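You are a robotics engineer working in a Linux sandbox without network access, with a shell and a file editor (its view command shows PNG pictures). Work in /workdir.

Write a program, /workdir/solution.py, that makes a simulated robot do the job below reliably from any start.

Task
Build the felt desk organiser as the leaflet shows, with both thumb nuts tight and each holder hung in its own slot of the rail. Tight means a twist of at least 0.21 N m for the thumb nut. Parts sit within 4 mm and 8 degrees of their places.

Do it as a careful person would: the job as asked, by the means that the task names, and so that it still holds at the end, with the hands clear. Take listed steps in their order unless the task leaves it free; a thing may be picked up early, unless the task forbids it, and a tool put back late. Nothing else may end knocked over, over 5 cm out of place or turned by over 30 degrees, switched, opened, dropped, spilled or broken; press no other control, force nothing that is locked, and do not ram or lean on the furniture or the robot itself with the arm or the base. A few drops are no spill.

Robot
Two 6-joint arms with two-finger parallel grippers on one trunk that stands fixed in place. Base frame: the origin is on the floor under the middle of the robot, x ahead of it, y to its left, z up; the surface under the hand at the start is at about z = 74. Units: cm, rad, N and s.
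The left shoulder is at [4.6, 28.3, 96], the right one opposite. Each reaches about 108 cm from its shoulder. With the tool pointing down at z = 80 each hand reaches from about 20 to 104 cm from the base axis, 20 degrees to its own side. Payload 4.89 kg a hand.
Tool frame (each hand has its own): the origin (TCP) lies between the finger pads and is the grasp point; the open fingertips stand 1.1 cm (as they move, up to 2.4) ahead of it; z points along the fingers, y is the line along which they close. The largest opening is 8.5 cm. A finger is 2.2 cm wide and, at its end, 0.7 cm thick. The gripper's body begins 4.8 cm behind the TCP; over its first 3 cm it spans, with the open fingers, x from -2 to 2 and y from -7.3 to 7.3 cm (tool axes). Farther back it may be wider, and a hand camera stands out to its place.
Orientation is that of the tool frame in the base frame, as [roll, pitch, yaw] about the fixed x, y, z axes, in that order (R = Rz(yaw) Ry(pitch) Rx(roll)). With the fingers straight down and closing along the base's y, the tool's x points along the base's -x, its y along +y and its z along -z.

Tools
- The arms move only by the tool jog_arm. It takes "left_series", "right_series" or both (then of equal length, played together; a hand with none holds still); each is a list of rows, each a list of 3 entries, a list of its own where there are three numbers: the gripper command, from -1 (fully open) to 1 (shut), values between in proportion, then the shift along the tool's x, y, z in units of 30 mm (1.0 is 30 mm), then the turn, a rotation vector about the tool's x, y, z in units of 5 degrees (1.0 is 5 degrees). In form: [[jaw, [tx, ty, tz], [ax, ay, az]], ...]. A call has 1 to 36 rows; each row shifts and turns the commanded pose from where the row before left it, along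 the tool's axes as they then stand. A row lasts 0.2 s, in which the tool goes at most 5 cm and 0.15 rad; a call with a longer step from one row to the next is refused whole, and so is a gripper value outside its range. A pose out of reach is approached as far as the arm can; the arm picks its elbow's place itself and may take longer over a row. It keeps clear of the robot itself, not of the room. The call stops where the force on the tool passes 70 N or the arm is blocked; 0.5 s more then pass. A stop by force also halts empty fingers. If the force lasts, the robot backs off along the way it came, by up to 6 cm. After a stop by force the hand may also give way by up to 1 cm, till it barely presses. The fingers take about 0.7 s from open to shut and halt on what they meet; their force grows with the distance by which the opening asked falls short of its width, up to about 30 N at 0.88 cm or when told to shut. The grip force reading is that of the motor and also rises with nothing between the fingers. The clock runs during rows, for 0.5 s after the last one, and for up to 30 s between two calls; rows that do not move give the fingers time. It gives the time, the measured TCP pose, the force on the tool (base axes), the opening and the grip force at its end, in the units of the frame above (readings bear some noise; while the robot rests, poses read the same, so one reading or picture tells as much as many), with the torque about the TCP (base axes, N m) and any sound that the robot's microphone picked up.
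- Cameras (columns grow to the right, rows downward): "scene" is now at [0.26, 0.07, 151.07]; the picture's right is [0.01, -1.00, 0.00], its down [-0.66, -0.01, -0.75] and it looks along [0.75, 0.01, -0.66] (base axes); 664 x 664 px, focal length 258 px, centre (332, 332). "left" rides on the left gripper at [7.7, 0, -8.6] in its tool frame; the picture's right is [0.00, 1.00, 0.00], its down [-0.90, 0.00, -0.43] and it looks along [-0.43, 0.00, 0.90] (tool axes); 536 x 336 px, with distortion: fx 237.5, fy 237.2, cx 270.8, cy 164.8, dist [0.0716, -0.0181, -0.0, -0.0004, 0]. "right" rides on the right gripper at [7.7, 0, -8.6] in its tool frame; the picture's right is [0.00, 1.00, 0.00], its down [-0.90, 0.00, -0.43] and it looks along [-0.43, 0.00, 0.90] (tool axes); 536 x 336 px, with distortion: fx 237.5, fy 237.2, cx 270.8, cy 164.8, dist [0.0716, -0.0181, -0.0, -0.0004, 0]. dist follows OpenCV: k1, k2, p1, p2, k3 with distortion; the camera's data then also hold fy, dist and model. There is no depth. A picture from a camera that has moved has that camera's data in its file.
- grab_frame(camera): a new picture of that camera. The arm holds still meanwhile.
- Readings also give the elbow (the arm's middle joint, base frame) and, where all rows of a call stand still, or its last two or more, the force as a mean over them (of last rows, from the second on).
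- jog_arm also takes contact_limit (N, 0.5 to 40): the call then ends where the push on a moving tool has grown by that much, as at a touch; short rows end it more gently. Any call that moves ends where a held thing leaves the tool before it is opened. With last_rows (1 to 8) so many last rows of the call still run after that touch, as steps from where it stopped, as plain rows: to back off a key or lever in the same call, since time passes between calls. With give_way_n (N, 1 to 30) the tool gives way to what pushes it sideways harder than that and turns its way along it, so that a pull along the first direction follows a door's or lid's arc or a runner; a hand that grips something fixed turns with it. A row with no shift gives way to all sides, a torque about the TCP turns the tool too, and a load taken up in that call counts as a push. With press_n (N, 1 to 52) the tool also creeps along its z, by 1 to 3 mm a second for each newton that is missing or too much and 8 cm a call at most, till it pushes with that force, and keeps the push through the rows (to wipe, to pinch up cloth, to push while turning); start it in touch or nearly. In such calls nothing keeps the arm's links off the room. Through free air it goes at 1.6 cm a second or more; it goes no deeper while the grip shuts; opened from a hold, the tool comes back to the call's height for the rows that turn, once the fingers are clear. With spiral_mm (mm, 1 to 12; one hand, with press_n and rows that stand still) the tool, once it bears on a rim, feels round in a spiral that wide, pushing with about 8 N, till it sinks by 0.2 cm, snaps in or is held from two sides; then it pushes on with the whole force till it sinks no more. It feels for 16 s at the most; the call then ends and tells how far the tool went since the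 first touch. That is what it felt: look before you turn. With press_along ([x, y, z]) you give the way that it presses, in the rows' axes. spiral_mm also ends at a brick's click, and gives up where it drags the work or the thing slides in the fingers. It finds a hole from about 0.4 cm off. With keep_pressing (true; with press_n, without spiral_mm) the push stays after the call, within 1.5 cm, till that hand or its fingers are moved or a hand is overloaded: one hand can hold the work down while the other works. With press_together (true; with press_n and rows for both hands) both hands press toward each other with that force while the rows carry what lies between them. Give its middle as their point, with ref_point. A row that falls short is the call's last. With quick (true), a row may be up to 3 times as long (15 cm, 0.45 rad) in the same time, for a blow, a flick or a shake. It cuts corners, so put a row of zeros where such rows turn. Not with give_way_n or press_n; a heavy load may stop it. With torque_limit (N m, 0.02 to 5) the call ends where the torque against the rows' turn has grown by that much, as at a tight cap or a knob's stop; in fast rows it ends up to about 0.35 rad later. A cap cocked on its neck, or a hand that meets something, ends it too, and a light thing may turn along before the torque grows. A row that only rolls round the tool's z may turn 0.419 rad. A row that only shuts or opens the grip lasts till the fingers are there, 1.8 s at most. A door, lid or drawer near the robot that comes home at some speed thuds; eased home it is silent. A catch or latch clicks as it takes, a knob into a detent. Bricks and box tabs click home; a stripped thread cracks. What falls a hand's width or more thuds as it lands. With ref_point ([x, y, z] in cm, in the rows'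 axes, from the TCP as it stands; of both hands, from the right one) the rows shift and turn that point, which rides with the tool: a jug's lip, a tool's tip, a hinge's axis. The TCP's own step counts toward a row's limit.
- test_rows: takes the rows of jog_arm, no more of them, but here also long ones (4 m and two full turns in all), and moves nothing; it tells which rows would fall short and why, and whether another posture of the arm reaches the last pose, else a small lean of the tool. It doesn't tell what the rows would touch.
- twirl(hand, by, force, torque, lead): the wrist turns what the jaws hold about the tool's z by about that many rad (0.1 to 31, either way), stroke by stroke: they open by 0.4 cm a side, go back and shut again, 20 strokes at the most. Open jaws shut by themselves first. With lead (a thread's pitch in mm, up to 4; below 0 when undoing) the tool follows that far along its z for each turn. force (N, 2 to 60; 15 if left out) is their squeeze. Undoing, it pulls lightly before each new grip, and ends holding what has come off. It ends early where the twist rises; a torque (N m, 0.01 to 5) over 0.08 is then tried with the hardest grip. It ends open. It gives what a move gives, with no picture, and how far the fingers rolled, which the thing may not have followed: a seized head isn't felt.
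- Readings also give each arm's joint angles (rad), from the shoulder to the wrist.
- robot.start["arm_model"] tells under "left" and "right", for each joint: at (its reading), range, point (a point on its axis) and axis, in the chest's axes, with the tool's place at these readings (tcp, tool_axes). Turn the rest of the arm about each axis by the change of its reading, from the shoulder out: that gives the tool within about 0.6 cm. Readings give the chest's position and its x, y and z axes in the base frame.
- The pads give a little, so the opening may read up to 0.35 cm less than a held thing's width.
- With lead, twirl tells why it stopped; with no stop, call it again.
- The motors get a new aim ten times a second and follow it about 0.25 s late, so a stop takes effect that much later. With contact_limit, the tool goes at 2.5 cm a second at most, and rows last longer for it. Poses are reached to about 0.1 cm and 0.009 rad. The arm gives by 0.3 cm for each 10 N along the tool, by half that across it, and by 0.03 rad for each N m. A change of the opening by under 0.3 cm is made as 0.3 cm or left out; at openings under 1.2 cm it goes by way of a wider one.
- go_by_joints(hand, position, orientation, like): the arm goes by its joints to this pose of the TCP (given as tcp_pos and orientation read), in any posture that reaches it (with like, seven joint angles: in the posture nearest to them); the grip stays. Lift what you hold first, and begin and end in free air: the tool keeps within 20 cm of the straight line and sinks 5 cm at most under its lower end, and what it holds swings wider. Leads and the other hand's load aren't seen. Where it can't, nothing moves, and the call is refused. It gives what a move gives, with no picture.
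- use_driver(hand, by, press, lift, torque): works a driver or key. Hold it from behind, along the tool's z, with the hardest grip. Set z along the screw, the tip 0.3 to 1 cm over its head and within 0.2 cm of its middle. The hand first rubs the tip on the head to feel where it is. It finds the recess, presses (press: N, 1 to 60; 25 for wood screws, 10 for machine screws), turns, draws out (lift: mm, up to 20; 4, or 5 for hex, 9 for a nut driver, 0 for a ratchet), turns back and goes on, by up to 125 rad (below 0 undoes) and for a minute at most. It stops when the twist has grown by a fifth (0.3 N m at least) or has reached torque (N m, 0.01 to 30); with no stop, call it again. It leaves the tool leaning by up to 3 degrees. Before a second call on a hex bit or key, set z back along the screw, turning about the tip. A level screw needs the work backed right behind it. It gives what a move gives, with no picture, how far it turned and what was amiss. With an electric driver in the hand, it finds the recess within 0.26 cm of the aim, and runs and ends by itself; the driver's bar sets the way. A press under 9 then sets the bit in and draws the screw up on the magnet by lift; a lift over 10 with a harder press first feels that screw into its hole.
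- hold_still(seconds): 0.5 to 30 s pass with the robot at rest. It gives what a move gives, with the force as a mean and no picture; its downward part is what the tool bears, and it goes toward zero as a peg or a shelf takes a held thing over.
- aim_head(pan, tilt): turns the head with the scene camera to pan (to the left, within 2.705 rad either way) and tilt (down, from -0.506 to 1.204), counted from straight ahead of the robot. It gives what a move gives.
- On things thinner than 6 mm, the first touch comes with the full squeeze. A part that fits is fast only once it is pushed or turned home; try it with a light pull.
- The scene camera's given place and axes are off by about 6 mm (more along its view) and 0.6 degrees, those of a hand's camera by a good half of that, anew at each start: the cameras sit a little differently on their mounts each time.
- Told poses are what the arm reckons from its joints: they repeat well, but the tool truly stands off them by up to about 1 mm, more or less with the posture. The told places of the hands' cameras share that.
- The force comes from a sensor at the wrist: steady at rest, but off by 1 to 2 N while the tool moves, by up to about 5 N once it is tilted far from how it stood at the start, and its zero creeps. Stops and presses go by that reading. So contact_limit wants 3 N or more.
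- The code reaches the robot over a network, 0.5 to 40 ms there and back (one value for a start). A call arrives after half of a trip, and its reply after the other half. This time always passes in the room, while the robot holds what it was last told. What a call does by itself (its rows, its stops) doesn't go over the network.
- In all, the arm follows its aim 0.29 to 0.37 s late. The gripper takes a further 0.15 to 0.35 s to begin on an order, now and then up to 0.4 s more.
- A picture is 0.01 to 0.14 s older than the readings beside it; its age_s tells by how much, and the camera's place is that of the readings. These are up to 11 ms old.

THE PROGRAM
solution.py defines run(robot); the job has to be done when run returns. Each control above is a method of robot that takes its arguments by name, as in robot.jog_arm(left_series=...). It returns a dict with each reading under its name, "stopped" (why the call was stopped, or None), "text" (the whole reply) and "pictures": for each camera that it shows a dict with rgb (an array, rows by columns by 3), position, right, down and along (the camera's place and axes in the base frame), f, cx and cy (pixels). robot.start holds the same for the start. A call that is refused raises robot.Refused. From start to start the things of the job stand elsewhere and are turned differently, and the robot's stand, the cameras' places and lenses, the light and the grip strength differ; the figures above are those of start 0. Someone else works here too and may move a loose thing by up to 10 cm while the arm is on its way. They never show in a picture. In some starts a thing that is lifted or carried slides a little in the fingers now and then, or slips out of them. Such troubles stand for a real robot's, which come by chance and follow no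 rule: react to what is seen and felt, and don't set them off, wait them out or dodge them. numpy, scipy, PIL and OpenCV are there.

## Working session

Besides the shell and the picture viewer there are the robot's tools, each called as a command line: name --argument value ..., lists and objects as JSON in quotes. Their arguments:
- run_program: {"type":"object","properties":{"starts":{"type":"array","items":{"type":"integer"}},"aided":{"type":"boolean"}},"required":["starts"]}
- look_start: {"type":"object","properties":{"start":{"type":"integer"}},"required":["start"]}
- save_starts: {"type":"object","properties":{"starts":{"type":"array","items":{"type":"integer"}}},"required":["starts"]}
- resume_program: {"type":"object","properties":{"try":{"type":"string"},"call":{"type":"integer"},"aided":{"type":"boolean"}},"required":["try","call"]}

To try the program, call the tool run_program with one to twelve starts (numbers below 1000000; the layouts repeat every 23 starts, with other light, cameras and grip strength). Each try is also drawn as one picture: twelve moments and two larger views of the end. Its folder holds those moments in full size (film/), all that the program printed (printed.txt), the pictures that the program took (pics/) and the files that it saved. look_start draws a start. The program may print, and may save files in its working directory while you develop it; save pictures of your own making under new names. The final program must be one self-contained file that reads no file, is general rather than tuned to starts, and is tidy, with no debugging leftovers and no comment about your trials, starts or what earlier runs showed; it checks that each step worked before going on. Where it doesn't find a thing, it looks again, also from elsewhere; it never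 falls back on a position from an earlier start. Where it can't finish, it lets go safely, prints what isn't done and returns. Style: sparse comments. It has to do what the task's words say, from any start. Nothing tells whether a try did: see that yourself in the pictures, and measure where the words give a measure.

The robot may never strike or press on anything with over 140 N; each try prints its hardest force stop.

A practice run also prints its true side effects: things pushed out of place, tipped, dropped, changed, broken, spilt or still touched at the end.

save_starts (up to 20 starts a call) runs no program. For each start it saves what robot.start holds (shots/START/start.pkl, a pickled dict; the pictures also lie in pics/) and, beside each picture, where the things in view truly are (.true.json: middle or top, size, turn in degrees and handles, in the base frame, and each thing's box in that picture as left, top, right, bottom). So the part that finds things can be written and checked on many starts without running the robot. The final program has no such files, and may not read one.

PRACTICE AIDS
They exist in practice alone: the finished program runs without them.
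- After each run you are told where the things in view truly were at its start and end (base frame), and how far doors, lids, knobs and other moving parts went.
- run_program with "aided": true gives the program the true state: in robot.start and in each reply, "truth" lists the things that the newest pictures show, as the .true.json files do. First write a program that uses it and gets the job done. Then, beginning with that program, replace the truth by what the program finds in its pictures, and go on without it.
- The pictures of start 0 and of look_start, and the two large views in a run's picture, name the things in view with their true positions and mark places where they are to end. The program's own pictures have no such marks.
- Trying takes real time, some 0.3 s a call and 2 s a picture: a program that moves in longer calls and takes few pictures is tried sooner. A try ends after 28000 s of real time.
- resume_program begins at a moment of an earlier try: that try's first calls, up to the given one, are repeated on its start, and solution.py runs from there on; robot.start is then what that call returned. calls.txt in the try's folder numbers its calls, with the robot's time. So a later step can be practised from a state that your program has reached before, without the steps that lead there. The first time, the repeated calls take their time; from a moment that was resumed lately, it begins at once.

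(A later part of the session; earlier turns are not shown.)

```bash
cd /workdir; cat dev/src/a_geometry.py dev/src/b_parts.py
```

```text
"""Builds the felt desk organiser. Lengths are in cm, poses are 4x4 matrices in the base frame."""
from contextlib import suppress
from functools import cached_property, partial
from itertools import islice, product

import cv2
import numpy as np
from numpy.linalg import inv, norm
from scipy.linalg import block_diag
from scipy.spatial import ConvexHull
from scipy.spatial.transform import Rotation

TABLE = 74.0
X, Y, Z = EYE = np.eye(3)
DOWN = np.diag([-1.0, 1.0, -1.0])
RNG = np.random.default_rng(0)


# Geometry

def rot(vector):
    vector = np.asarray(vector, float)
    return Rotation.from_rotvec(vector.reshape(-1, 3)).as_matrix().reshape(vector.shape + (3,))


def about(axis, degrees):
    return rot(np.radians(degrees)[..., None] * axis)


def rotvec(R):
    return Rotation.from_matrix(R[..., :3, :3].reshape(-1, 3, 3)).as_rotvec().reshape(R.shape[:-2] + (3,))


def pose(p=(0, 0, 0), R=EYE):
    p = np.asarray(p, float)
    T = np.zeros(np.broadcast_shapes(p.shape[:-1], R.shape[:-2]) + (4, 4))
    T[..., :3, :3], T[..., :3, 3], T[..., 3, 3] = R, p, 1
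    return T


def carry(T, points):
    return points @ T[..., :3, :3].swapaxes(-1, -2) + T[..., None, :3, 3]


def place(T, point):
    return T[..., :3, :3] @ np.asarray(point, float) + T[..., :3, 3]


def unit(v):
    return v / np.maximum(norm(v, axis=-1, keepdims=True), 1e-9)


def dot(a, b):
    return (a * b).sum(-1)


def nudged(T, step, pivot):
    """T shifted by step[:3] and turned by step[3:] about a point, all in base axes."""
    R = rot(step[..., 3:])
    return pose(pivot + step[..., :3] - (R @ pivot[..., None])[..., 0], R) @ T


def apart(A, B, point=(0, 0, 0)):
    """Distance at a point and angle in degrees between two poses."""
    return norm(place(A, point) - place(B, point), axis=-1), np.degrees(norm(rotvec(inv(A) @ B), axis=-1))


class Solids:
    """Rounded boxes: poses (..., n, 4, 4) and sizes (..., n, 4), three half lengths and a radius."""

    def __init__(self, T, size):
        self.T, self.size = T, size

    @classmethod
    def boxes(cls, rows):
        rows = np.array([list(r) + [0] * (7 - len(r)) for r in rows], float).reshape(-1, 7)
        low, high, radius = rows[:, 0:6:2], rows[:, 1:6:2], rows[:, 6:]
        return cls(pose((low + high) / 2), np.c_[(high - low) / 2 - radius, radius])

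    @classmethod
    def join(cls, groups):
        groups = list(groups)
        batch = np.broadcast_shapes(*(g.T.shape[:-3] for g in groups))
        return cls(np.concatenate([np.broadcast_to(g.T, batch + g.T.shape[-3:]) for g in groups], -3),
                   np.concatenate([np.broadcast_to(g.size, batch + g.size.shape[-2:]) for g in groups], -2))

    def __add__(self, other):
        return Solids.join([self, other])

    def __getitem__(self, which):
        return Solids(self.T[..., which, :, :], self.size[..., which, :])

    def at(self, T):
        return Solids(T[..., None, :, :] @ self.T, self.size)

    def flat(self):
        return Solids(self.T.reshape(-1, 4, 4), np.broadcast_to(self.size, self.T.shape[:-2] + (4,)).reshape(-1, 4))

    def corners(self):
        signs = np.array(list(product((-1, 1), repeat=3)))
        return carry(self.T, signs * (self.size[..., None, :3] + self.size[..., None, 3:]))

    def lowest(self):
        return (self.T[..., 2, 3] - dot(abs(self.T[..., 2, :3]), self.size[..., :3]) - self.size[..., 3]).min(-1)

    def gap(self, fixed, far=3.0):
        """Clearance to fixed solids for each pose of this batch, by separating axes."""
        own = self.flat()
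        turn, half = fixed.T[:, :3, :3], fixed.size[:, :3]
        centre = (own.T[None, :, :3, 3] - fixed.T[:, None, :3, 3]) @ turn
        outside = centre - np.clip(centre, -half[:, None], half[:, None])
        reach = norm(own.size[:, :3], axis=1) + own.size[:, 3] + fixed.size[:, 3:] + far
        j, i = np.nonzero(dot(outside, outside) < reach ** 2)
        sides = own.T[i, :3, :3].swapaxes(1, 2) @ turn[j]
        crossed = np.cross(EYE[None, :, None], sides[:, None]).reshape(-1, 9, 3)
        axes = np.concatenate([np.broadcast_to(EYE, sides.shape), sides, crossed, outside[j, i][:, None]], 1)
        length = norm(axes, axis=2)
        space = (abs(axes @ centre[j, i][..., None]) - abs(axes) @ half[j][..., None]
                 - abs(axes @ sides.swapaxes(1, 2)) @ own.size[i, :3, None])[..., 0]
        space = np.where(length > 1e-4, space / np.maximum(length, 1e-4), -np.inf).max(1)
        result = np.full(len(own.T), float(far))
        np.minimum.at(result, i, space - own.size[i, 3] - fixed.size[j, 3])
        return result.reshape(self.T.shape[:-2]).min(-1)

    def contain(self, points):
        local = (points - self.T[:, None, :3, 3]) @ self.T[:, :3, :3]
        return (abs(local) < self.size[:, None, :3] + self.size[:, None, 3:]).all(2).any(0)

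    def hide(self, points, eye, grow=-0.04):
        """Which points are out of the eye's sight."""
        turn, half = self.T[:, :3, :3], self.size[:, :3] + 0.75 * self.size[:, 3:] + grow
        mid = points.mean(0)
        way = unit(mid - eye)
        along = np.clip((self.T[:, :3, 3] - eye) @ way, 0, norm(mid - eye))
        off = norm(self.T[:, :3, 3] - eye - along[:, None] * way, axis=1)
        near = off < norm(half, axis=1) + norm(points - mid, axis=1).max()
        turn, half, centre = turn[near], half[near][:, None], self.T[near][:, None, :3, 3]
        start = (eye - centre) @ turn
        ray = (points - eye) @ turn
        ray[abs(ray) < 1e-9] = 1e-9
        middle, spread = -start / ray, abs(half / ray)
        a, b = middle - spread, middle + spread
        enter = np.maximum(np.maximum(a[..., 0], a[..., 1]), a[..., 2])
        leave = np.minimum(np.minimum(b[..., 0], b[..., 1]), b[..., 2])
        return ((leave > np.maximum(enter, 0)) & (enter < 1)).any(0)


NOTHING = Solids.boxes([])


def tip_ahead(width):
    return np.sqrt(32.5 - (width / 2 - 0.6) ** 2) - 3.27


def hand_solids(width, spare=0.0):
    """The gripper as it opens from a width by some more, in the tool frame; fingers first, the camera last."""
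    w, t, wide = width / 2, tip_ahead(width), min(width + spare, 8.5) / 2
    sides = [(1.1, wide + 0.8, t - 1.0, t), (1.1, wide + 1.4, t - 3.9, t - 1.0), (2.0, wide + 1.7, -4.8, t - 3.8),
             (1.4, wide + 3.1, -4.8, t - 4.4)]
    rows = [(-x, x, *sorted((s * w, s * y)), low, high) for x, y, low, high in sides for s in (-1, 1)]
    links, body = 4.8 + 0.6 * wide, 6.5 + 0.2 * wide
    return Solids.boxes(rows + [(-1.4, 1.4, -links, links, -5.5, t - 5.8), (-2, 2, -body, body, -9.5, -4.8),
                                (-3.8, 3.8, -3.8, 3.8, -16, -7.6, 2.6), (-5.3, -2.5, -2, 2, -12.8, -9.1),
                                (3, 10.1, -2.4, 2.4, -13.2, -8.5)])


def between(A, B, t):
    t = np.asarray(t, float)[..., None]
    return pose(A[..., :3, 3] * (1 - t) + B[..., :3, 3] * t, A[..., :3, :3] @ rot(rotvec(inv(A) @ B) * t))


def straight(A, B, step=1.0):
    distance, angle = apart(A, B)
    return between(A, B, np.linspace(0, 1, 2 + int(distance / step + angle / 4)))


# Parts. An edge sample is a point, its tangent and, on a cylinder's outline, a signed radius.

ROD, PLATE, RIB, POST_TOP, ROD_TOP = 15.55, 0.9, 1.5, 16.2, 18.1


def line(a, b, radius=0.0):
    a, b = np.array(a, float), np.array(b, float)
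    length = norm(b - a)
    n = int(np.ceil(min(length / 0.3, 3 + length / 0.9)))
    points = a + (np.arange(n)[:, None] + 1) / (n + 1) * (b - a)
    return np.vstack([np.c_[points, np.tile([*unit(b - a), r], (n, 1))] for r in {radius, -radius}])


def ring(x, y, z, radius, n=10):
    a = np.arange(n) * 2 * np.pi / n
    c, s, o = np.cos(a), np.sin(a), np.zeros(n)
    return np.c_[x + radius * c, y + radius * s, o + z, -s, c, o, o]


def rim(x0, x1, y0, y1, z, corner=0.0):
    return np.vstack([line((x0 + corner, y, z), (x1 - corner, y, z)) for y in (y0, y1)]
                     + [line((x, y0 + corner, z), (x, y1 - corner, z)) for x in (x0, x1)])


def block(x0, x1, y0, y1, z0, z1, corner=0.0):
    uprights = [line((x, y, z0), (x, y, z1), corner)
                for x in (x0 + corner, x1 - corner) for y in (y0 + corner, y1 - corner)]
    return np.vstack([rim(x0, x1, y0, y1, z, corner) for z in (z0, z1)] + uprights)


def chain(*points):
    return np.vstack([line(a, b) for a, b in zip(points, points[1:])])


class Shape:
    """A kind of part. A grip is (closing axis, its two faces, where the pads may bear, where to aim them)."""

    def __init__(self, colour, boxes, edges, grips=(), twins=(), middle=None):
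        self.colour, self.grips = colour, grips
        self.solids = Solids.boxes(boxes)
        self.edges = np.vstack(edges)
        self.corners = self.solids.corners().reshape(-1, 3)
        half, centres = self.solids.size[:, :3] + self.solids.size[:, 3:], self.solids.T[:, :3, 3]
        self.weight_at = np.average(centres, 0, half.prod(1))
        box = RNG.choice(len(half), 80, p=half.prod(1) / half.prod(1).sum())
        self.filling = centres[box] + half[box] * RNG.uniform(-1, 1, (80, 3))
        self.middle = (self.corners.min(0) + self.corners.max(0)) / 2 if middle is None else np.array(middle)
        self.radius = norm(self.corners - self.middle, axis=1).max()
        self.twins = self.turned([EYE, *twins])
        self.rests = self.resting_poses()

    @cached_property
    def grasps(self):
        return grasps_of(self)

    def turned(self, rotations):
        R = np.array(rotations)
        return pose(self.middle - R @ self.middle, R)

    def resting_poses(self):
        """The ways it can lie on a level top, the upright one first."""
        hull = ConvexHull(self.corners)
        planes = np.unique(hull.equations.round(3), axis=0)
        rests = []
        for plane in sorted(planes, key=lambda p: p[2]):
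            up = -unit(plane[:3])
            if any((self.twins[:, :3, :3] @ T[2, :3] @ up).max() > 0.999 for T in rests):
                continue
            T = pose(R=Rotation.align_vectors([Z], [up])[0].as_matrix())
            points = carry(T, self.corners)
            T[:3, 3] = -np.r_[place(T, self.middle)[:2], points[:, 2].min()]
            points, weight = carry(T, self.corners), place(T, self.weight_at)
            foot = ConvexHull(points[points[:, 2] < 0.03, :2]).equations
            if -(foot @ np.r_[weight[:2], 1]).max() > 0.06 * weight[2]:
                rests.append(T)
        return np.array(rests)


class Grasps:
    """Ways to hold a shape: tool poses in its frame, with their widths and how poor they are."""

    def __init__(self, groups):
        self.T, self.width, self.poor = map(np.concatenate, zip(*groups))

    def hands(self, which, spare):
        widths, index = np.unique(self.width[which], return_inverse=True)
        hands = [hand_solids(w, spare) for w in widths]
        return Solids(np.array([h.T for h in hands])[index], np.array([h.size for h in hands])[index])


def grasps_of(shape):
    found = []
    pad = np.mgrid[-1:1.01:0.125, -3.4:0:0.125].reshape(2, -1).T
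    for axis, (low, high), patches, aims in shape.grips:
        width, plane = high - low, np.delete(EYE, axis, 0)
        tips, ways, poor = [], [], []
        for aim, angle in product(aims, np.radians(np.arange(0, 360, 15))):
            way = np.array([np.cos(angle), np.sin(angle)])
            ahead = np.sign(way) * (np.arange(2) == abs(way).argmax())
            deepest = ((shape.corners @ plane.T - aim) @ ahead).max() - 0.2 - 1.1 * abs(way).min()
            for depth in np.unique(np.minimum((-0.2, 0.5, 1.2), deepest / abs(way).max())):
                tip = aim + depth * way
                a, b = (tip + pad @ [[-way[1], way[0]], way]).T
                on = np.any([(a > p[0]) & (a < p[1]) & (b > p[2]) & (b < p[3]) for p in patches], 0)
                if on.sum() / 64 > 0.7:
                    lever = norm(np.array([a[on].mean(), b[on].mean()]) - plane @ shape.weight_at)
                    tips.append(tip @ plane + EYE[axis] * (low + high) / 2)
                    ways.append(way @ plane)
                    poor.append(0.35 / np.sqrt(a[on].var() + b[on].var()) + 64 / on.sum() + 0.15 * lever)
        tips, ways, poor = np.array(tips), np.array(ways), np.array(poor)
        for closing in (EYE[axis], -EYE[axis]):
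            R = np.stack([np.cross(closing, ways), closing + 0 * ways, ways], 2)
            T = pose(tips - ways * tip_ahead(width), R)
            ok = hand_solids(width + 0.2).at(T).gap(shape.solids) > 0.05
            turns = shape.twins[:12:2] if shape is NUT else shape.twins[:1]
            found += [(turn @ T[ok], np.full(ok.sum(), width), poor[ok]) for turn in turns]
    return Grasps(found)


HALF_TURNS = [about(axis, 180) for axis in EYE]


def base_shape():
    plate, rib = (-17.25, 17.25, -6.83, 3.15, 0, PLATE), (-14.5, 14.5, -0.43, 0.43, PLATE, RIB)
    rods = [(x - 0.3, x + 0.3, -0.3, 0.3, PLATE - 0.3, ROD_TOP, 0.3) for x in (-ROD, ROD)]
    edges = [block(*plate, 1.0), block(*rib)] + [line((x, 0, PLATE + 0.3), (x, 0, 17), 0.29) for x in (-ROD, ROD)]
    return Shape("dark", [plate, rib] + rods, edges, middle=(0, -1.84, 0.4))


def post_shape():
    h = POST_TOP - PLATE
    edges = [ring(0, 0, h, 0.35), ring(0, 0, 0, 0.55)]
    for z, w in ((0, 0.5), (h, 0.73)):
        corners = [(1, w), (1.8, w), (1.8, 1.1), (-1, 1.1), (-1, -1.1), (1.8, -1.1), (1.8, -w), (1, -w), (1, w)]
        edges.append(chain(*[(x, y, z) for x, y in corners]))
    for s in (-1, 1):
        edges += [line((x, s * 1.1, 0), (x, s * 1.1, h)) for x in (-1, 1.8)]
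        edges += [chain((x, s * 0.5, 0), (x, s * 0.5, h - 0.8), (x, s * 0.73, h)) for x in (1.0, 1.8)]
    heights = (13.5, 11.5, 8.5)
    grips = [(1, (-1.1, 1.1), [(-1, 1.8, 0, h)], [(0.3, z) for z in heights]),
             (0, (-1.0, 1.8), [(-1.1, 1.1, 0, h)], [(0, z) for z in heights])]
    return Shape("metal", [(-1, 1, -1.1, 1.1, 0, h), (1, 1.8, 0.55, 1.1, 0, h), (1, 1.8, -1.1, -0.55, 0, h)],
                 edges, grips)


ALONG = (0, -3, 3, -7, 7)


def panel_shape(colour, h, thickness=0.9):
    box = (-14.4, 14.4, -thickness / 2, thickness / 2, 0, h)
    grips = [(1, (-0.45, 0.45), [(-14.4, 14.4, 0, h)], list(product(ALONG, (1.8, h - 1.8)))),
             (2, (0, h), [(-14.4, 14.4, -0.45, 0.45)], list(product(ALONG, [0])))]
    return Shape(colour, [box], [block(*box)], grips, HALF_TURNS)


def bar_shape():
    box = (-16.7, 16.7, -1.1, 1.1, 0, 1)
    holes = [ring(x, 0, z, 0.37) for x in (-ROD, ROD) for z in (-0.001, 1.001)]
    grips = [(1, (-1.1, 1.1), [(-16.7, 16.7, 0, 1)], list(product(ALONG, [0.5]))),
             (2, (0, 1), [(-16.7, 16.7, -1.1, 1.1)], list(product(ALONG, [0])))]
    return Shape("white", [box], [block(*box)] + holes, grips, HALF_TURNS)


SLOTS = {"cable hook": 10.15, "marker pocket": 3.38, "clip dish": -3.38, "pen cup": -10.15}


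def rail_shape():
    edges = [line((-14.4, 0.45, z), (14.4, 0.45, z)) for z in (0, 2.4)]
    edges += [line((-13.4, -1.2, z), (13.4, -1.2, z)) for z in (0, 2.2)]
    for s in (-1, 1):
        corners = [(s * 14.4, 0.45), (s * 14.4, -0.45), (s * 13.4, -0.45), (s * 13.4, -1.2)]
        edges += [chain(*[(x, y, z) for x, y in corners]) for z in (0, 2.4)]
        edges += [line((x, y, 0), (x, y, 2.4)) for x, y in corners]
    edges += [rim(x - 1.34, x + 1.34, -0.92, -0.45, z) for x in SLOTS.values() for z in (0, 2.4)]
    grips = [(1, (-1.2, 0.45), [(-13.4, 13.4, 0, 2.2)], list(product(ALONG, [1.2]))),
             (2, (0, 2.4), [(-14.4, 14.4, -0.45, 0.45)], list(product(ALONG, [0])))]
    return Shape("metal", [(-14.4, 14.4, -0.45, 0.45, 0, 2.4), (-13.4, 13.4, -1.2, -0.45, 0, 2.3)], edges, grips)


def nut_shape():
    edges = [ring(0, 0, 1.6, 1.35, 24), ring(0, 0, 0.5, 1.37, 24), ring(0, 0, 0, 0.8, 12), ring(0, 0, -0.001, 0.38, 8),
             line((0, 0, 0.5), (0, 0, 1.6), 1.38), line((0, 0, 0), (0, 0, 0.5), 0.8)]
    shape = Shape("dark", [(-1.4, 1.4, -1.4, 1.4, 0.5, 1.6, 0.55), (-0.8, 0.8, -0.8, 0.8, 0, 0.8, 0.4)], edges,
                  [(1, (-1.4, 1.4), [(-0.8, 0.8, 0.5, 1.6)], [(0, 0.95)])], about(Z, np.arange(15, 360, 15)))
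    shape.rests = pose([(0, 0, 0), (0, 0, 1.6), (-1.05, 0, 1.38)], about(Y, np.array([0, 180, 90])))
    return shape


def hanger(h):
    """The bridge and the tapered tongue on a holder's back."""
    edges = [line((-1.2, 0.73, h), (1.2, 0.73, h)), line((-0.95, 0.6, h - 1.88), (0.95, 0.6, h - 1.88))]
    for s in (-1, 1):
        edges += [chain((s * 1.2, 0, h), (s * 1.2, 0.73, h), (s * 1.2, 0.73, h - 1.5), (s * 0.95, 0.6, h - 1.88)),
                  line((s * 1.2, 0.45, h - 0.28), (s * 1.2, 0.45, h - 1.5))]
    return [(-1.2, 1.2, 0, 0.73, h - 0.28, h), (-1.2, 1.2, 0.45, 0.73, h - 1.55, h),
            (-0.95, 0.95, 0.55, 0.63, h - 1.85, h)], edges


def holder_shape(colour, d, h):
    boxes, edges = hanger(h)
    boxes += [(-2.05, 2.05, -0.2, 0, 0, h), (-2.05, 2.05, -d, 0.2 - d, 0, h), (-2.2, 2.2, 0.1 - d, -0.1, 0, 0.2),
              (-2.3, -2.1, 0.25 - d, -0.25, 0, h), (2.1, 2.3, 0.25 - d, -0.25, 0, h)]
    outer = block(-2.29, 2.29, -d, 0, 0, h, 0.4)
    edges += [outer[(outer[:, 1] < -0.01) | (outer[:, 2] < h - 0.01) | (abs(outer[:, 0]) > 1.2)],
              rim(-2.1, 2.1, 0.19 - d, -0.19, h, 0.3)]
    aims = [(y, z) for y in (-d / 2, -2.1) for z in (h - 1.5, h / 2, 1.3)]
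    grips = [(0, (-2.3, 2.3), [(0.3 - d, -0.3, 0, h)], aims),
             (1, (-d, 0), [(-2, 2, 0, h - 1.6)], [(x, z) for x in (-1, 0, 1) for z in (0.8, h / 2 - 0.6)]),
             (1, (-d, 0.73), [(-1.2, 1.2, h - 1.5, h)], [(0, h - 1.2)])]
    return Shape(colour, boxes, edges, grips, middle=(0, -d / 2, h / 2))


def hook_shape():
    w, d, t, h = 1.39, 3.33, 0.37, 5.0
    boxes, edges = hanger(h)
    walls = [(-t, 0, 0, h), (-d, 0, 0, 0.55), (-d, t - d, 0, 2.3)]
    profile = [(0, 0), (0, h), (-t, h), (-t, 0.55), (t - d, 0.55), (t - d, 2.3), (-d, 2.3), (-d, 0), (0, 0)]
    edges += [chain(*[(x, y, z) for y, z in profile]) for x in (-w, w)]
    edges += [line((-w, y, z), (w, y, z)) for y, z in profile[2:]]
    grips = [(0, (-w, w), walls, [(-2.4, 0.7), (-1.7, 1.0), (-0.9, 0.8), (-0.2, 2.5)]),
             (1, (-d, 0), [(-w, w, 0, 2.3)], [(0, 1.2)])]
    return Shape("red", boxes + [(-w, w, *wall) for wall in walls], edges, grips, middle=(0, -d / 2, h / 2))


def fixture_shape(boxes, colour="wood"):
    return Shape(colour, boxes, [block(*box) for box in boxes])


POST, NUT = post_shape(), nut_shape()
SHAPES = {"base": base_shape(), "wide panel": panel_shape("blue", 7.2), "narrow panel": panel_shape("teal", 5.0),
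          "top bar": bar_shape(), "rail": rail_shape(), "first post": POST, "second post": POST,
          "pen cup": holder_shape("orange", 4.15, 7.5), "clip dish": holder_shape("yellow", 3.95, 3.2),
          "marker pocket": holder_shape("green", 2.78, 5.5), "cable hook": hook_shape(),
          "first nut": NUT, "second nut": NUT}
SQUEEZED = {"wide panel": panel_shape("blue", 7.2, 0.64), "narrow panel": panel_shape("teal", 5.0, 0.64)}
LEAFLET = fixture_shape([(-21.5, 21.5, -0.3, 9, 0, 30)], "white")
PEG_HOLDER = fixture_shape([(-5.5, 5.5, -3, 3, 0, 1.8)] + [(x - .3, x + .3, -.3, .3, 1.8, 4.1) for x in (-3.25, 3.25)])
SLOTTED_HOLDER = fixture_shape([(x - 1.5, x + 1.5, -6.4, 6.2, 0, 2.2) for x in (-6, 6)])


class Thing:
    """A part or fixture with its believed pose. Parts that are mounted on it move with it."""

    def __init__(self, name, shape, T=None):
        self.name, self.shape, self.T, self.lost = name, shape, T, T is None
        self.form, self.mounted, self.shots, self.searches = shape, [], [], 0

    def move(self, T):
        for part in self.mounted:
            part.T = T @ inv(self.T) @ part.T
        self.T = T

    def copy_at(self, T):
        twin = Thing(self.name, self.shape, self.T)
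        twin.form, twin.mounted = self.form, [part.copy_at(part.T) for part in self.mounted]
        twin.move(T)
        return twin

    def solids(self):
        return Solids.join(t.form.solids.at(t.T) for t in [self] + self.mounted)

    def edges(self):
        return np.vstack([np.c_[carry(t.T, t.form.edges[:, :3]), t.form.edges[:, 3:6] @ t.T[:3, :3].T,
                                t.form.edges[:, 6]] for t in [self] + self.mounted])

    def centre(self):
        return place(self.T, self.shape.middle)

    def lowest(self):
        return self.shape.solids.at(self.T).lowest()


def solids_of(things):
    return Solids.join([NOTHING] + [t.solids() for t in things])
```

```bash
cd /workdir; cat dev/src/c_vision.py
```

```text
# Seeing

HUES = {"red": (2, 14), "orange": (-50, 15), "yellow": (-87, 11), "green": (-147, 14), "teal": (174, 6),
        "blue": (155, 7)}
GREYS = {"dark": (0.0, -0.25), "white": (0.1, 0.35), "metal": (-0.4, -0.1)}
CELL, CORNER, CELLS = 0.5, np.array([54.0, -72.0, TABLE + 0.1]), np.array([132, 268, 40])
RESTING = np.array([1.0, 1.0, 0.001, 1e-4, 1e-4, 0.2])
FREE = np.array([1.0, 1.0, 1.0, 0.2, 0.2, 0.2])
SHAKE = np.array([0.06, 0.06, 0.06, 0.0015, 0.0015, 0.0015])
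SURE = 0.55
MOUNT = np.array([0.3, 0.3, 0.4, 0.007, 0.007, 0.007])


def ramp(value, zero, one):
    return np.clip((value - zero) / (one - zero), 0, 1)


def sample(image, u, v, how=cv2.INTER_LINEAR):
    return cv2.remap(image, np.float32(u), np.float32(v), how)


class Camera:
    """What has been learnt about a hand camera: its error of mounting and the colour it gives the table."""

    def __init__(self):
        self.error = np.zeros(6)
        self.wood = np.array([110.0, 95.0, 80.0])


class Shot:
    def __init__(self, picture, camera, arms):
        u, _, vt = np.linalg.svd(np.array([picture[k] for k in ("right", "down", "along")], float).T)
        self.told = pose(picture["position"], u @ vt)
        self.camera, self.arms, self.shake = camera, arms, np.zeros(6)
        self.image = np.float32(picture["rgb"])
        self.focal = np.float32([picture["f"], picture.get("fy", picture["f"])])
        self.centre = np.float32([picture["cx"], picture["cy"]])
        self.lens = [float(k) for k in picture.get("dist", [0] * 5)]
        self.size = np.array(self.image.shape[1::-1])
        self.cache = {}
        self.settle()
        table = np.c_[np.mgrid[64:102:1.5, -56:30:1.5].reshape(2, -1).T, np.full(26 * 58, TABLE)]
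        uv, ok = self.project(table)
        ok &= ~arms.hide(table, self.eye)
        seen = self.image[uv[ok, 1].astype(int), uv[ok, 0].astype(int)] + 4
        tone = np.log(seen[:, 0] / seen[:, 2])
        seen = seen[abs(tone - np.log(camera.wood[0] / camera.wood[2])) < 0.22]
        if len(seen) > 60:
            light = np.percentile(seen[:, 1], 55)
            camera.wood = light * np.median(seen / seen[:, 1:2], 0)
        self.wood = camera.wood

    def settle(self):
        error = self.camera.error + self.shake
        T = self.told @ pose(error[:3], rot(error[3:]))
        self.R, self.eye = T[:3, :3], T[:3, 3]

    def project(self, points, border=2):
        c = (points - self.eye.astype(points.dtype)) @ self.R.astype(points.dtype)
        depth = np.maximum(c[..., 2], 0.5)
        x, y = c[..., 0] / depth, c[..., 1] / depth
        r = np.minimum(x * x + y * y, 2.5)
        k1, k2, p1, p2, k3 = self.lens
        g = 1 + r * (k1 + r * (k2 + r * k3))
        u = (x * g + 2 * p1 * x * y + p2 * (r + 2 * x * x)) * self.focal[0] + self.centre[0]
        v = (y * g + p1 * (r + 2 * y * y) + 2 * p2 * x * y) * self.focal[1] + self.centre[1]
        ok = (depth > 3) & (u > border) & (v > border) & (u < self.size[0] - border) & (v < self.size[1] - border)
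        return np.stack([u, v], -1), ok

    def tint(self, colour):
        """For each pixel, how well it goes with a colour."""
        if colour not in self.cache:
            level = np.log((cv2.GaussianBlur(self.image, (0, 0), 0.7) + 4) / np.float32(self.wood))
            a, b, light = level[..., 0] - level[..., 1], level[..., 2] - level[..., 1], level.mean(2)
            if colour in HUES:
                hue, width = HUES[colour]
                off = abs((np.degrees(np.arctan2(b, a)) - hue + 180) % 360 - 180)
                fit = ramp(off, width + 6, width) * ramp(np.hypot(a, b), 0.28, 0.48)
            elif colour in GREYS:
                fit = ramp(np.hypot(a + 0.15, b - 0.18), 0.16, 0.09) * ramp(light, *GREYS[colour])
            else:
                fit = ramp(np.hypot(a, b), 0.13, 0.07)
            self.cache[colour] = np.float32(fit)
        return self.cache[colour]

    def rays(self):
        uv = np.mgrid[1.5:self.size[1]:4, 1.5:self.size[0]:4][::-1].transpose(1, 2, 0)
        flat = (uv - self.centre) / self.focal
        flat /= 1 + self.lens[0] * 0.7 * dot(flat, flat)[..., None]
        return unit(np.dstack([flat, np.ones(flat.shape[:2])])) @ self.R.T

    def unblocked(self):
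        """For each pixel, whether it looks past the robot's arms."""
        if "unblocked" not in self.cache:
            rays = self.rays()
            clear = ~self.arms.hide(self.eye + 45 * rays.reshape(-1, 3), self.eye, 0.05)
            self.cache["unblocked"] = cv2.resize(np.float32(clear).reshape(rays.shape[:2]), tuple(self.size))
        return self.cache["unblocked"]

    def unexplained(self, table, known):
        """For each pixel, whether it looks at the table's top rather than past it or at a known solid."""
        rays = self.rays()
        cell = (self.eye + rays * (TABLE - self.eye[2]) / np.minimum(rays[..., 2:], -0.01) - CORNER) / CELL
        mask = cv2.resize(sample(np.float32(table), cell[..., 1], cell[..., 0]), tuple(self.size))
        for uv in self.project(known.corners())[0]:
            cv2.fillConvexPoly(mask, cv2.convexHull(np.int32(uv.round().clip(-9999, 9999))), 0.0)
        return mask


class Sighting:
    """A thing's edge samples that a shot can see, and the picture's edges within a span of pixels across each."""

    def __init__(self, shot, edges, colour, own, others, span):
        tangent = edges[:, 3:6]
        across = np.cross(tangent, unit(edges[:, :3] - shot.eye))
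        points = edges[:, :3] + edges[:, 6:] * unit(across)
        uv, ok = shot.project(points, 6)
        ok &= dot(across, across) > 0.08
        for solids, grow in ((own, -0.04), (others, 0.08), (shot.arms, 0.08)):
            if ok.any():
                ok[ok] = ~solids.hide(points[ok], shot.eye, grow)
        self.shot, self.points, self.uv = shot, points[ok], uv[ok]
        if len(self.points) >= 4:
            slope = (shot.project(self.points[:, None] + 0.01 * EYE)[0] - self.uv[:, None]) / 0.01
            self.along = unit((tangent[ok][:, None] @ slope)[:, 0])
            self.normal = self.along[:, ::-1] * (-1, 1)
            self.slope = (slope @ self.normal[..., None])[..., 0]
            self.scan(colour, span)

    def scan(self, colour, span):
        steps = np.arange(-span - 1, span + 1.01, 0.5)
        at = self.uv[:, None] + steps[:, None] * self.normal[:, None]
        profile = sum(sample(self.shot.image, *(at + k * self.along[:, None]).transpose(2, 0, 1), cv2.INTER_CUBIC)
                      for k in (-1.4, 0, 1.4)) / 3
        change = profile[:, 2:] - profile[:, :-2]
        change = np.sqrt(dot(change, change) * 100 / (profile[:, 1:-1].mean(2).clip(0) + 15))
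        a, b, c, steps = change[:, :-2], change[:, 1:-1], change[:, 2:], steps[2:-2]
        power = b
        if colour in HUES:
            sides = (at[:, 2:-2] + k * self.normal[:, None] for k in (-2, 2))
            near, far = (sample(self.shot.tint(colour), *side.transpose(2, 0, 1)) for side in sides)
            power = b * (0.2 + 0.6 * np.maximum(near, far) + 1.2 * abs(near - far))
        self.peaks = np.where((b >= a) & (b > c) & (power > 4), power, 0)
        best = np.arange(len(b)), (np.sqrt(self.peaks) * np.exp(-0.5 * (steps / (0.6 * span)) ** 2)).argmax(1)
        self.strength = self.peaks[best]
        shift = 0.25 * (a - c)[best] / np.minimum((a - 2 * b + c)[best], -1e-6)
        self.offset = np.where(self.strength > 0, steps[best[1]] + shift, 0)

    def marks(self):
        return np.exp(-(self.offset / 0.9) ** 2) * ramp(self.strength, 3, 11)

    def trust(self):
        """Weights for the samples: errors along one edge go together, and edges side by side get mixed up."""
        across, along = (abs(self.uv @ way.T - dot(self.uv, way)).T for way in (self.normal, self.along))
        parallel = abs(self.normal @ self.normal.T) > 0.98
        mixed = parallel & (along < 6) & (across > 0.35) & (across < 2.6)
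        fellows = (parallel & (across < 0.35 + 0.01 * along)).sum(1)
        return np.where(mixed.any(1), 0.5, 1.0) * 8 / (fellows + 9)

    def motion(self, pivot):
        """How many pixels each sample goes across its edge for a shift, and for a turn about a pivot."""
        return np.c_[self.slope, np.cross(self.points - pivot, self.slope)]


def sightings(thing, shots, others, span):
    edges, own = thing.edges(), thing.solids()
    found = (Sighting(shot, edges, thing.shape.colour, own, others, span) for shot in shots)
    return [sighting for sighting in found if len(sighting.points) >= 4]


def adjust(things, doubts, shots, others, spans, shake=False, calibrate=False, careful=False):
    """Fits the poses of things to the edges in the shots, and if asked the cameras' poses with them."""
    cameras = list({id(s.camera): s.camera for s in shots}.values()) if calibrate else []
    shaken = shots if shake else []
    doubts = list(doubts) + [SHAKE] * len(shaken) + [MOUNT] * len(cameras)
    stiff = block_diag(*(np.diag(d ** -2.0) if d.ndim == 1 else inv(d) for d in doubts))
    moved = np.zeros((len(things), 6))
    for span in spans:
        rows, offsets, weights = [np.zeros((0, len(stiff)))], [[]], [[]]
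        for i, thing in enumerate(things):
            for seen in sightings(thing, shots, others + solids_of(things[:i] + things[i + 1:]), span):
                row = np.zeros((len(seen.points), len(stiff) // 6, 6))
                row[:, i] = seen.motion(thing.centre())
                view = -seen.motion(seen.shot.eye) @ block_diag(seen.shot.R, seen.shot.R)
                if shake:
                    row[:, len(things) + shots.index(seen.shot)] = view
                if calibrate:
                    row[:, len(things) + len(shaken) + cameras.index(seen.shot.camera)] = view
                rows.append(row.reshape(len(row), -1))
                offsets.append(seen.offset)
                weights.append(np.minimum(seen.strength / 25, 1) * (0.25 * seen.trust() if careful else 1))
        J, offset, weight = np.vstack(rows), np.concatenate(offsets), np.concatenate(weights)
        so_far = np.concatenate([moved.ravel()] + [s.shake for s in shaken] + [c.error for c in cameras])
        step = np.zeros(len(stiff))
        for loose in (0.6, 0.3, 0.25, 0.25):
            w = weight / (1 + ((offset - J @ step) / (loose * span)) ** 2)
            step = np.linalg.solve(J.T @ (J * w[:, None]) + stiff, J.T @ (w * offset) - stiff @ so_far)
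        steps = iter(step.reshape(-1, 6))
        moved += step[:moved.size].reshape(-1, 6)
        for thing in things:
            thing.move(nudged(thing.T, next(steps), thing.centre()))
        for shot in shaken:
            shot.shake = shot.shake + next(steps)
        for camera in cameras:
            camera.error = camera.error + next(steps)
        for shot in shaken or shots * calibrate:
            shot.settle()


def support(thing, shots, others):
    """The share of the visible edge samples that the shots bear out, and how many are visible."""
    marks = np.concatenate([[]] + [seen.marks() for seen in sightings(thing, shots, others, 1.5)])
    return marks.sum() / (len(marks) + 5), len(marks)


def evidence(thing, shots, others):
    """How much the shots speak for a pose, edge by edge, and the share of its edges that they bear out."""
    found = [(seen.marks(), seen.trust()) for seen in sightings(thing, shots, others, 1.5)]
    marks, weights = np.hstack([np.zeros((2, 0))] + found)
    return weights @ (marks - 0.3), weights @ marks / (weights.sum() + 2)


def surprise(steps):
    return 2 * np.log1p(2 * dot(steps, steps))


def candidates(thing, spread, shots, others, count=4, span=36):
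    """Steps from the believed pose, in units of the spread, that lay many samples on edges."""
    found = sightings(thing, shots, others, span)
    if not found:
        return []
    J = np.vstack([seen.motion(thing.centre()) for seen in found]) @ spread
    weights = np.concatenate([seen.trust() for seen in found])
    marks = np.float32(ramp(np.vstack([seen.peaks for seen in found]), 3, 11))
    steps = RNG.standard_t(3, (2000, 6)) * (RNG.random((2000, 6)) < 0.6) * 1.5
    for blur, size in ((5, 0.6), (3.5, 0.4), (2.5, 0.2), (1.6, 0.1), (1.3, 0)):
        spreadout = np.minimum(cv2.GaussianBlur(marks, (31, 1), blur) * 2.5 * blur, 1)
        spreadout -= 0.5 * cv2.blur(spreadout, (41, 1))
        index = np.clip(2 * (steps @ J.T + span) + 0.5, 0, 4 * span).astype(int)
        value = spreadout[np.arange(len(J)), index] @ weights - surprise(steps)
        steps = steps[np.argsort(0.6 * ranks(steps.round() @ 9.0 ** np.arange(6), value) - value)[:100]]
        if size:
            kicks = RNG.standard_t(3, (900, 6)) * (RNG.random((900, 6)) < 0.4) * size
            steps = np.vstack([steps, np.tile(steps, (9, 1)) + kicks])
    chosen = []
    for step in steps:
        if all(abs(J @ (step - other)).max() > 3 for other in chosen):
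            chosen.append(step)
    return chosen[:count]


def track(thing, spread, shots, others):
    """The likeliest pose near the believed one, and its support. A column of spread is a likely error."""
    options = []
    for start in [np.zeros(6)] + candidates(thing, spread, shots, others):
        trial = thing.copy_at(nudged(thing.T, spread @ start, thing.centre()))
        spans = (3, 2, 2) if start.any() else (5, 3, 2, 2)
        adjust([trial], [spread @ spread.T], shots, others, spans, careful=True)
        step = np.linalg.solve(spread, np.r_[trial.centre() - thing.centre(), rotvec(trial.T @ inv(thing.T))])
        weight, share = evidence(trial, shots, others)
        options.append((weight - surprise(step), share, trial.T))
    return max(options, key=lambda option: option[0])[1:]


def skin(shape, R, count=90):
    """Points that show the shape's colour when it is turned by R, and points just beside it that do not."""
    rng, solids = np.random.default_rng(1), shape.solids
    half = solids.size[:, :3] + 0.75 * solids.size[:, 3:]
    faces = half.prod(1)[:, None] / half
    area = (faces * (1 if shape.colour in HUES else abs(R[2]) + 1e-4)).ravel()
    box, axis = np.divmod(rng.choice(len(area), 12 * count, p=area / area.sum()), 3)
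    spot = rng.uniform(-1, 1, (len(box), 3))
    spot[np.arange(len(box)), axis] = rng.choice((-1, 1), len(box)) if shape.colour in HUES else np.sign(R[2, axis])
    points = solids.T[box, :3, 3] + spot * np.maximum(half[box] - 0.1, 0)
    beside = points + np.c_[unit(rng.normal(size=(len(box), 2))) * 1.3, np.zeros(len(box))] @ R
    level, level_beside = points @ R[:2].T, beside @ R[:2].T
    clear = norm(level_beside[:, None] - level[:400], axis=2).min(1) > 0.8
    return points[:count], np.resize(beside[clear], (count // 2, 3))


def colour_match(thing, shots, others):
    points = carry(thing.T, skin(thing.shape, thing.T[:3, :3])[0])
    marks = [[]]
    for shot in shots:
        uv, ok = shot.project(points)
        ok &= ~(others + shot.arms).hide(points, shot.eye, 0.1)
        marks.append(shot.tint(thing.shape.colour)[uv[ok, 1].round().astype(int), uv[ok, 0].round().astype(int)])
    marks = np.concatenate(marks)
    return marks.sum() / (len(marks) + 1)


def colour_covered(thing, shots):
    """How much of the colour around the thing lies within its outline."""
    inside, total = 0.0, 1.0
    for shot in shots:
        uv, ok = shot.project(thing.solids().corners())
        if ok.any():
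            low = np.maximum(uv.min((0, 1)) - 7, 0).astype(int)
            high = np.minimum(uv.max((0, 1)) + 8, shot.size).astype(int)
            tint = shot.tint(thing.shape.colour)[low[1]:high[1], low[0]:high[0]] > 0.7
            outline = np.zeros(tint.shape, np.uint8)
            for corners in np.int32(((uv - low) * 16).clip(-99999, 99999)):
                cv2.fillConvexPoly(outline, cv2.convexHull(corners), 1, shift=4)
            inside, total = inside + (tint * outline).sum(), total + tint.sum()
    return inside / total


class Space:
    """A grid over the table that tells how far the shots agree on a colour at each place."""

    def __init__(self, shots, table=None):
        self.shots = shots
        self.points = np.indices(CELLS, np.float32).reshape(3, -1).T * np.float32(CELL) + np.float32(CORNER)
        self.maps = np.empty((len(shots), CELLS[0], CELLS[1] * CELLS[2], 2), np.int16)
        self.project()
        self.table = self.table_top() if table is None else table

    def project(self):
        for shot, maps in zip(self.shots, self.maps):
            for sheet, uv in zip(self.points.reshape(CELLS[0], -1, 3), maps):
                uv[:] = shot.project(sheet)[0].clip(-9, 999).round()
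        self.seen = self.gather(shot.unblocked() for shot in self.shots) + 0.4

    def gather(self, images):
        return sum(cv2.remap(image, uv, None, cv2.INTER_NEAREST) for image, uv in zip(images, self.maps)).ravel()

    def ground(self, colour):
        return (self.gather(s.tint(colour) * s.unblocked() for s in self.shots) / self.seen).reshape(CELLS)[..., 0]

    def table_top(self):
        wood = cv2.morphologyEx(np.uint8(self.ground("wood") > 0.6), cv2.MORPH_OPEN, np.ones((3, 3)))
        _, labels, stats, _ = cv2.connectedComponentsWithStats(wood)
        wood = np.uint8(labels == 1 + stats[1:, cv2.CC_STAT_AREA].argmax())
        box = cv2.boxPoints(cv2.minAreaRect(cv2.findNonZero(wood)))
        return cv2.fillConvexPoly(0 * wood, np.int32(box.round()), 1)

    def leaflets(self):
        """The poses of the leaflets, each from the long line where its foot meets the table."""
        white, found = cv2.morphologyEx(self.ground("metal"), cv2.MORPH_CLOSE, np.ones((3, 3))), []
        x, y = np.mgrid[-50:51, -50:51] * CELL
        yaws, responses = np.radians(np.arange(-36, 37, 2)), []
        for yaw in yaws:
            behind, along = x * np.cos(yaw) + y * np.sin(yaw), abs(y * np.cos(yaw) - x * np.sin(yaw))
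            kernel = 2.0 * ((behind > 0) & (behind < 4) & (along < 21)) - ((abs(behind) < 4) & (along < 24))
            responses.append(cv2.filter2D(white, -1, np.float32(kernel), borderType=cv2.BORDER_REPLICATE))
        responses = np.array(responses) * self.table * (CORNER[0] + CELL * np.arange(CELLS[0]) > 90)[:, None]
        while responses.max() > 220:
            turn, *cell = np.unravel_index(responses.argmax(), responses.shape)
            foot = np.r_[CORNER[:2] + CELL * np.array(cell), TABLE]
            found.append(pose(foot, rot((yaws[turn] - np.pi / 2) * Z) @ about(X, -27)))
            responses[..., max(0, cell[1] - 76):cell[1] + 76] = 0
        return found

    def agreement(self, colour, things):
        alike = solids_of(t for t in things if t.shape is LEAFLET or colour in GREYS and t.shape.colour in GREYS)
        share = self.gather(s.tint(colour) * s.unblocked() * (0.5 + 0.5 * s.unexplained(self.table, alike))
                            for s in self.shots) / self.seen
        cells = np.flatnonzero(share > 0.2)
        share[cells[solids_of(things).contain(self.points[cells])]] = 0.2
        return (share.reshape(CELLS) ** 2 * self.table[..., None]).ravel()

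    def propose(self, shape, things, count, leaning=False):
        """Likely poses of a shape, found by letting many guesses climb the colour's agreement."""
        share = self.agreement(shape.colour, things)
        if share.max() < 0.1:
            return []
        cells = np.flatnonzero(share > 0.3 * share.max())
        crowd = cv2.blur(np.float32(share.reshape(CELLS) ** 2).sum(2), (15, 15)).ravel()
        chance = share[cells] ** 2 / np.sqrt(crowd[cells // CELLS[2]] + 0.02)
        rests = shape.rests
        if leaning:
            rests = pose(R=Rotation.random(60, random_state=RNG).as_matrix())
            rests[:30, :3, :3] = rot(RNG.normal(size=(30, 3)) * 0.25) @ RNG.choice(shape.rests, 30)[:, :3, :3]
        skins = np.float32([np.vstack(skin(shape, T[:3, :3], 60)) for T in rests])
        weights = np.r_[np.full(60, 1 / 60), np.full(30, -0.8 / 30)]
        strides = np.array([CELLS[1] * CELLS[2], CELLS[2], 1])

        def score(T, kind):
            index = ((carry(np.float32(T), skins[kind]) - np.float32(CORNER)) / CELL + 0.5).astype(int)
            return share[np.clip(index, 0, CELLS - 1) @ strides] @ weights

        def grounded(T, raised):
            low = shape.solids.at(T).lowest() - TABLE
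            T[:, 2, 3] += np.clip(low, 0, np.where(raised, 19 if leaning else 2.2, 0)) - low
            return T

        n = 12000
        kind, raised = RNG.integers(len(rests), size=n), RNG.random(n) < (0.7 if leaning else 0.35)
        T = pose(R=about(Z, RNG.uniform(0, 360, n))) @ rests[kind]
        anchor = carry(T, skins[kind, RNG.integers(60, size=n)][:, None])[:, 0]
        T[:, :3, 3] += self.points[RNG.choice(cells, n, p=chance / chance.sum())] - anchor
        T = grounded(T, raised)
        value = score(T, kind)
        swing = np.array([1, 1, 0.6, leaning / shape.radius, leaning / shape.radius, 1 / shape.radius])
        for keep, rounds, size in ((900, 14, 1.2), (300, 20, 0.7), (160, 30, 0.3)):
            region = place(T, shape.middle)[:, :2] // 12 @ (1, 50)
            crowding = ranks(2 * kind + raised, value) + 2 * ranks(region, value)
            chosen = np.argsort(crowding * 0.4 / keep - value)[:keep]
            T, kind, raised, value = T[chosen], kind[chosen], raised[chosen], value[chosen]
            for _ in range(rounds):
                step = RNG.normal(size=(keep, 6)) * swing * size * (RNG.random((keep, 6)) < 0.6)
                step[:, :2] += T[:, :2, 0] * RNG.normal(size=(keep, 1)) * size * shape.radius / 12
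                trial = grounded(nudged(T, step, place(T, shape.middle)), raised)
                trial_value = score(trial, kind)
                better = trial_value > value
                T[better], value[better] = trial[better], trial_value[better]
        found, values = [], []
        for i in np.argsort(-value):
            if value[i] > 0.3 * value.max() and is_new(shape, T[i], found, 1.0, 25):
                values.append(value[i] - 0.04 * sum(apart(T[i], U, shape.middle)[0] < 6 for U in found))
                found.append(T[i])
        return [found[i] for i in np.argsort(values)[::-1][:count]]


def ranks(groups, value):
    """Each value's place within its group, from the top."""
    order = np.lexsort((-value, groups))
    rank = np.empty(len(order))
    rank[order] = np.arange(len(order)) - np.searchsorted(groups[order], groups[order])
    return rank


def is_new(shape, T, known, distance, angle):
    if not known:
        return True
    off, turn = apart((T @ shape.twins)[:, None], np.array(known), shape.middle)
    return not ((off < distance) & (turn < angle)).any()


def levelled(shape, T):
    """The nearest pose in which the shape lies level, and how many degrees that is away."""
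    ups = (shape.twins[:, None, :3, :3] @ shape.rests[:, 2, :3, None]).reshape(-1, 3)
    up = T[:3, :3] @ ups[np.argmax(ups @ T[2, :3])]
    angle = np.arccos(min(up[2], 1))
    return nudged(T, np.r_[0, 0, 0, unit(np.cross(up, Z)) * angle], place(T, shape.middle)), np.degrees(angle)


def at_height(shape, T, height):
    return pose((TABLE + height - shape.solids.at(T).lowest()) * Z) @ T


def doubt_of(thing):
    """How freely a fit may move the thing: if it lies level it stays level, and on the table it stays there."""
    T, angle = levelled(thing.shape, thing.T)
    if angle > 0.7:
        return FREE
    raised = thing.lowest() > TABLE + 0.25
    thing.move(T if raised else at_height(thing.shape, T, 0))
    return RESTING + [0, 0, 0.5 * raised, 0, 0, 0]


def merit(thing, shots, others):
    if others.contain(carry(thing.T, thing.shape.filling)).mean() > 0.3 or thing.lowest() < TABLE - 0.5:
        return 0.0
    share, count = support(thing, shots, others)
    value = share * count / (count + 15) * (0.4 + 0.6 * ramp(colour_match(thing, shots, others), 0.1, 0.7))
    if thing.shape.colour in HUES:
        value *= 0.5 + 0.5 * colour_covered(thing, shots) ** 4
    upright = (thing.T @ thing.shape.twins)[:, 2, 2].max() > 0.9
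    return value if upright else 0.92 * value


def best_shots(thing, shots, count=6):
    """The shots that show most of the thing from nearest."""
    points = carry(thing.T, thing.shape.edges[::8, :3])

    def worth(shot):
        uv, ok = shot.project(points)
        return shot.unblocked()[uv[ok, 1].astype(int), uv[ok, 0].astype(int)].sum() / norm(shot.eye - thing.centre())

    return shots if len(shots) <= count else sorted(shots, key=worth)[-count:]


def best_fit(shape, guesses, shots, others, doubt=None, spans=(5, 3, 2)):
    """Each guess fitted to the edges, as (merit, pose) with the best first."""
    results = []
    for T in guesses:
        trial = Thing("", shape, T)
        useful = best_shots(trial, shots)
        adjust([trial], [doubt_of(trial) if doubt is None else doubt], useful, others, spans)
        results.append((merit(trial, useful, others), trial.T))
    return sorted(results, key=lambda r: -r[0])


def lookalikes(shape, T):
    """The poses that fill nearly the same space as T."""
    extent = np.ptp(shape.corners, axis=0)
    turns = [R for R in Rotation.create_group("O").as_matrix().round()
             if abs(abs(R) @ extent - extent).max() < 1.45]
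    found = [T]
    for other in T @ shape.turned(turns):
        if is_new(shape, other, found, 9, 20):
            found.append(other)
    return found + [T @ pose(X * d) for d in (-1.4, -0.7, 0.7, 1.4) if shape.radius > 12]


def jiggled(shape, T, size, leaning=False):
    swing = np.array([1, 1, leaning, leaning / shape.radius, leaning / shape.radius, 1 / max(shape.radius, 3)])
    return nudged(T, RNG.normal(size=6) * swing * size, place(T, shape.middle))


def polish(shape, guesses, shots, others, leaning=False):
    """The best of the guesses and of its lookalikes, with its merit."""
    doubt = FREE if leaning else None
    results = best_fit(shape, guesses, shots, others, doubt)
    for attempt in range(4):
        best = results[0][1]
        guesses = lookalikes(shape, best)
        if not leaning:
            height = shape.solids.at(best).lowest() - TABLE
            level = [T for T, angle in (levelled(shape, T) for T in guesses) if angle < 30]
            guesses = [at_height(shape, T, h) for T in level for h in ((0, height) if height > 0.25 else (0,))]
            guesses += [pose(d * Z) @ best for d in (-0.5, 0.5, 1) if height + d > 0.3]
        if attempt:
            guesses = [jiggled(shape, T, 0.3, leaning) for T in guesses * (1 + 8 // len(guesses))]
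        results = sorted(results + best_fit(shape, guesses, shots, others, doubt), key=lambda r: -r[0])
        if results[0][0] > SURE and not is_new(shape, results[0][1], [best], 0.25, 5):
            break
    on_table = [r for r in results if shape.solids.at(r[1]).lowest() < TABLE + 0.25 and r[0] > 0.95 * results[0][0]]
    return (on_table or results)[0]


def search(shape, space, things, leaning=False):
    """The best pose for a shape anywhere in the space, among other things, with its merit."""
    guesses = space.propose(shape, things, 14, leaning)
    return polish(shape, guesses, space.shots, solids_of(things), leaning) if guesses else (0.0, None)
```

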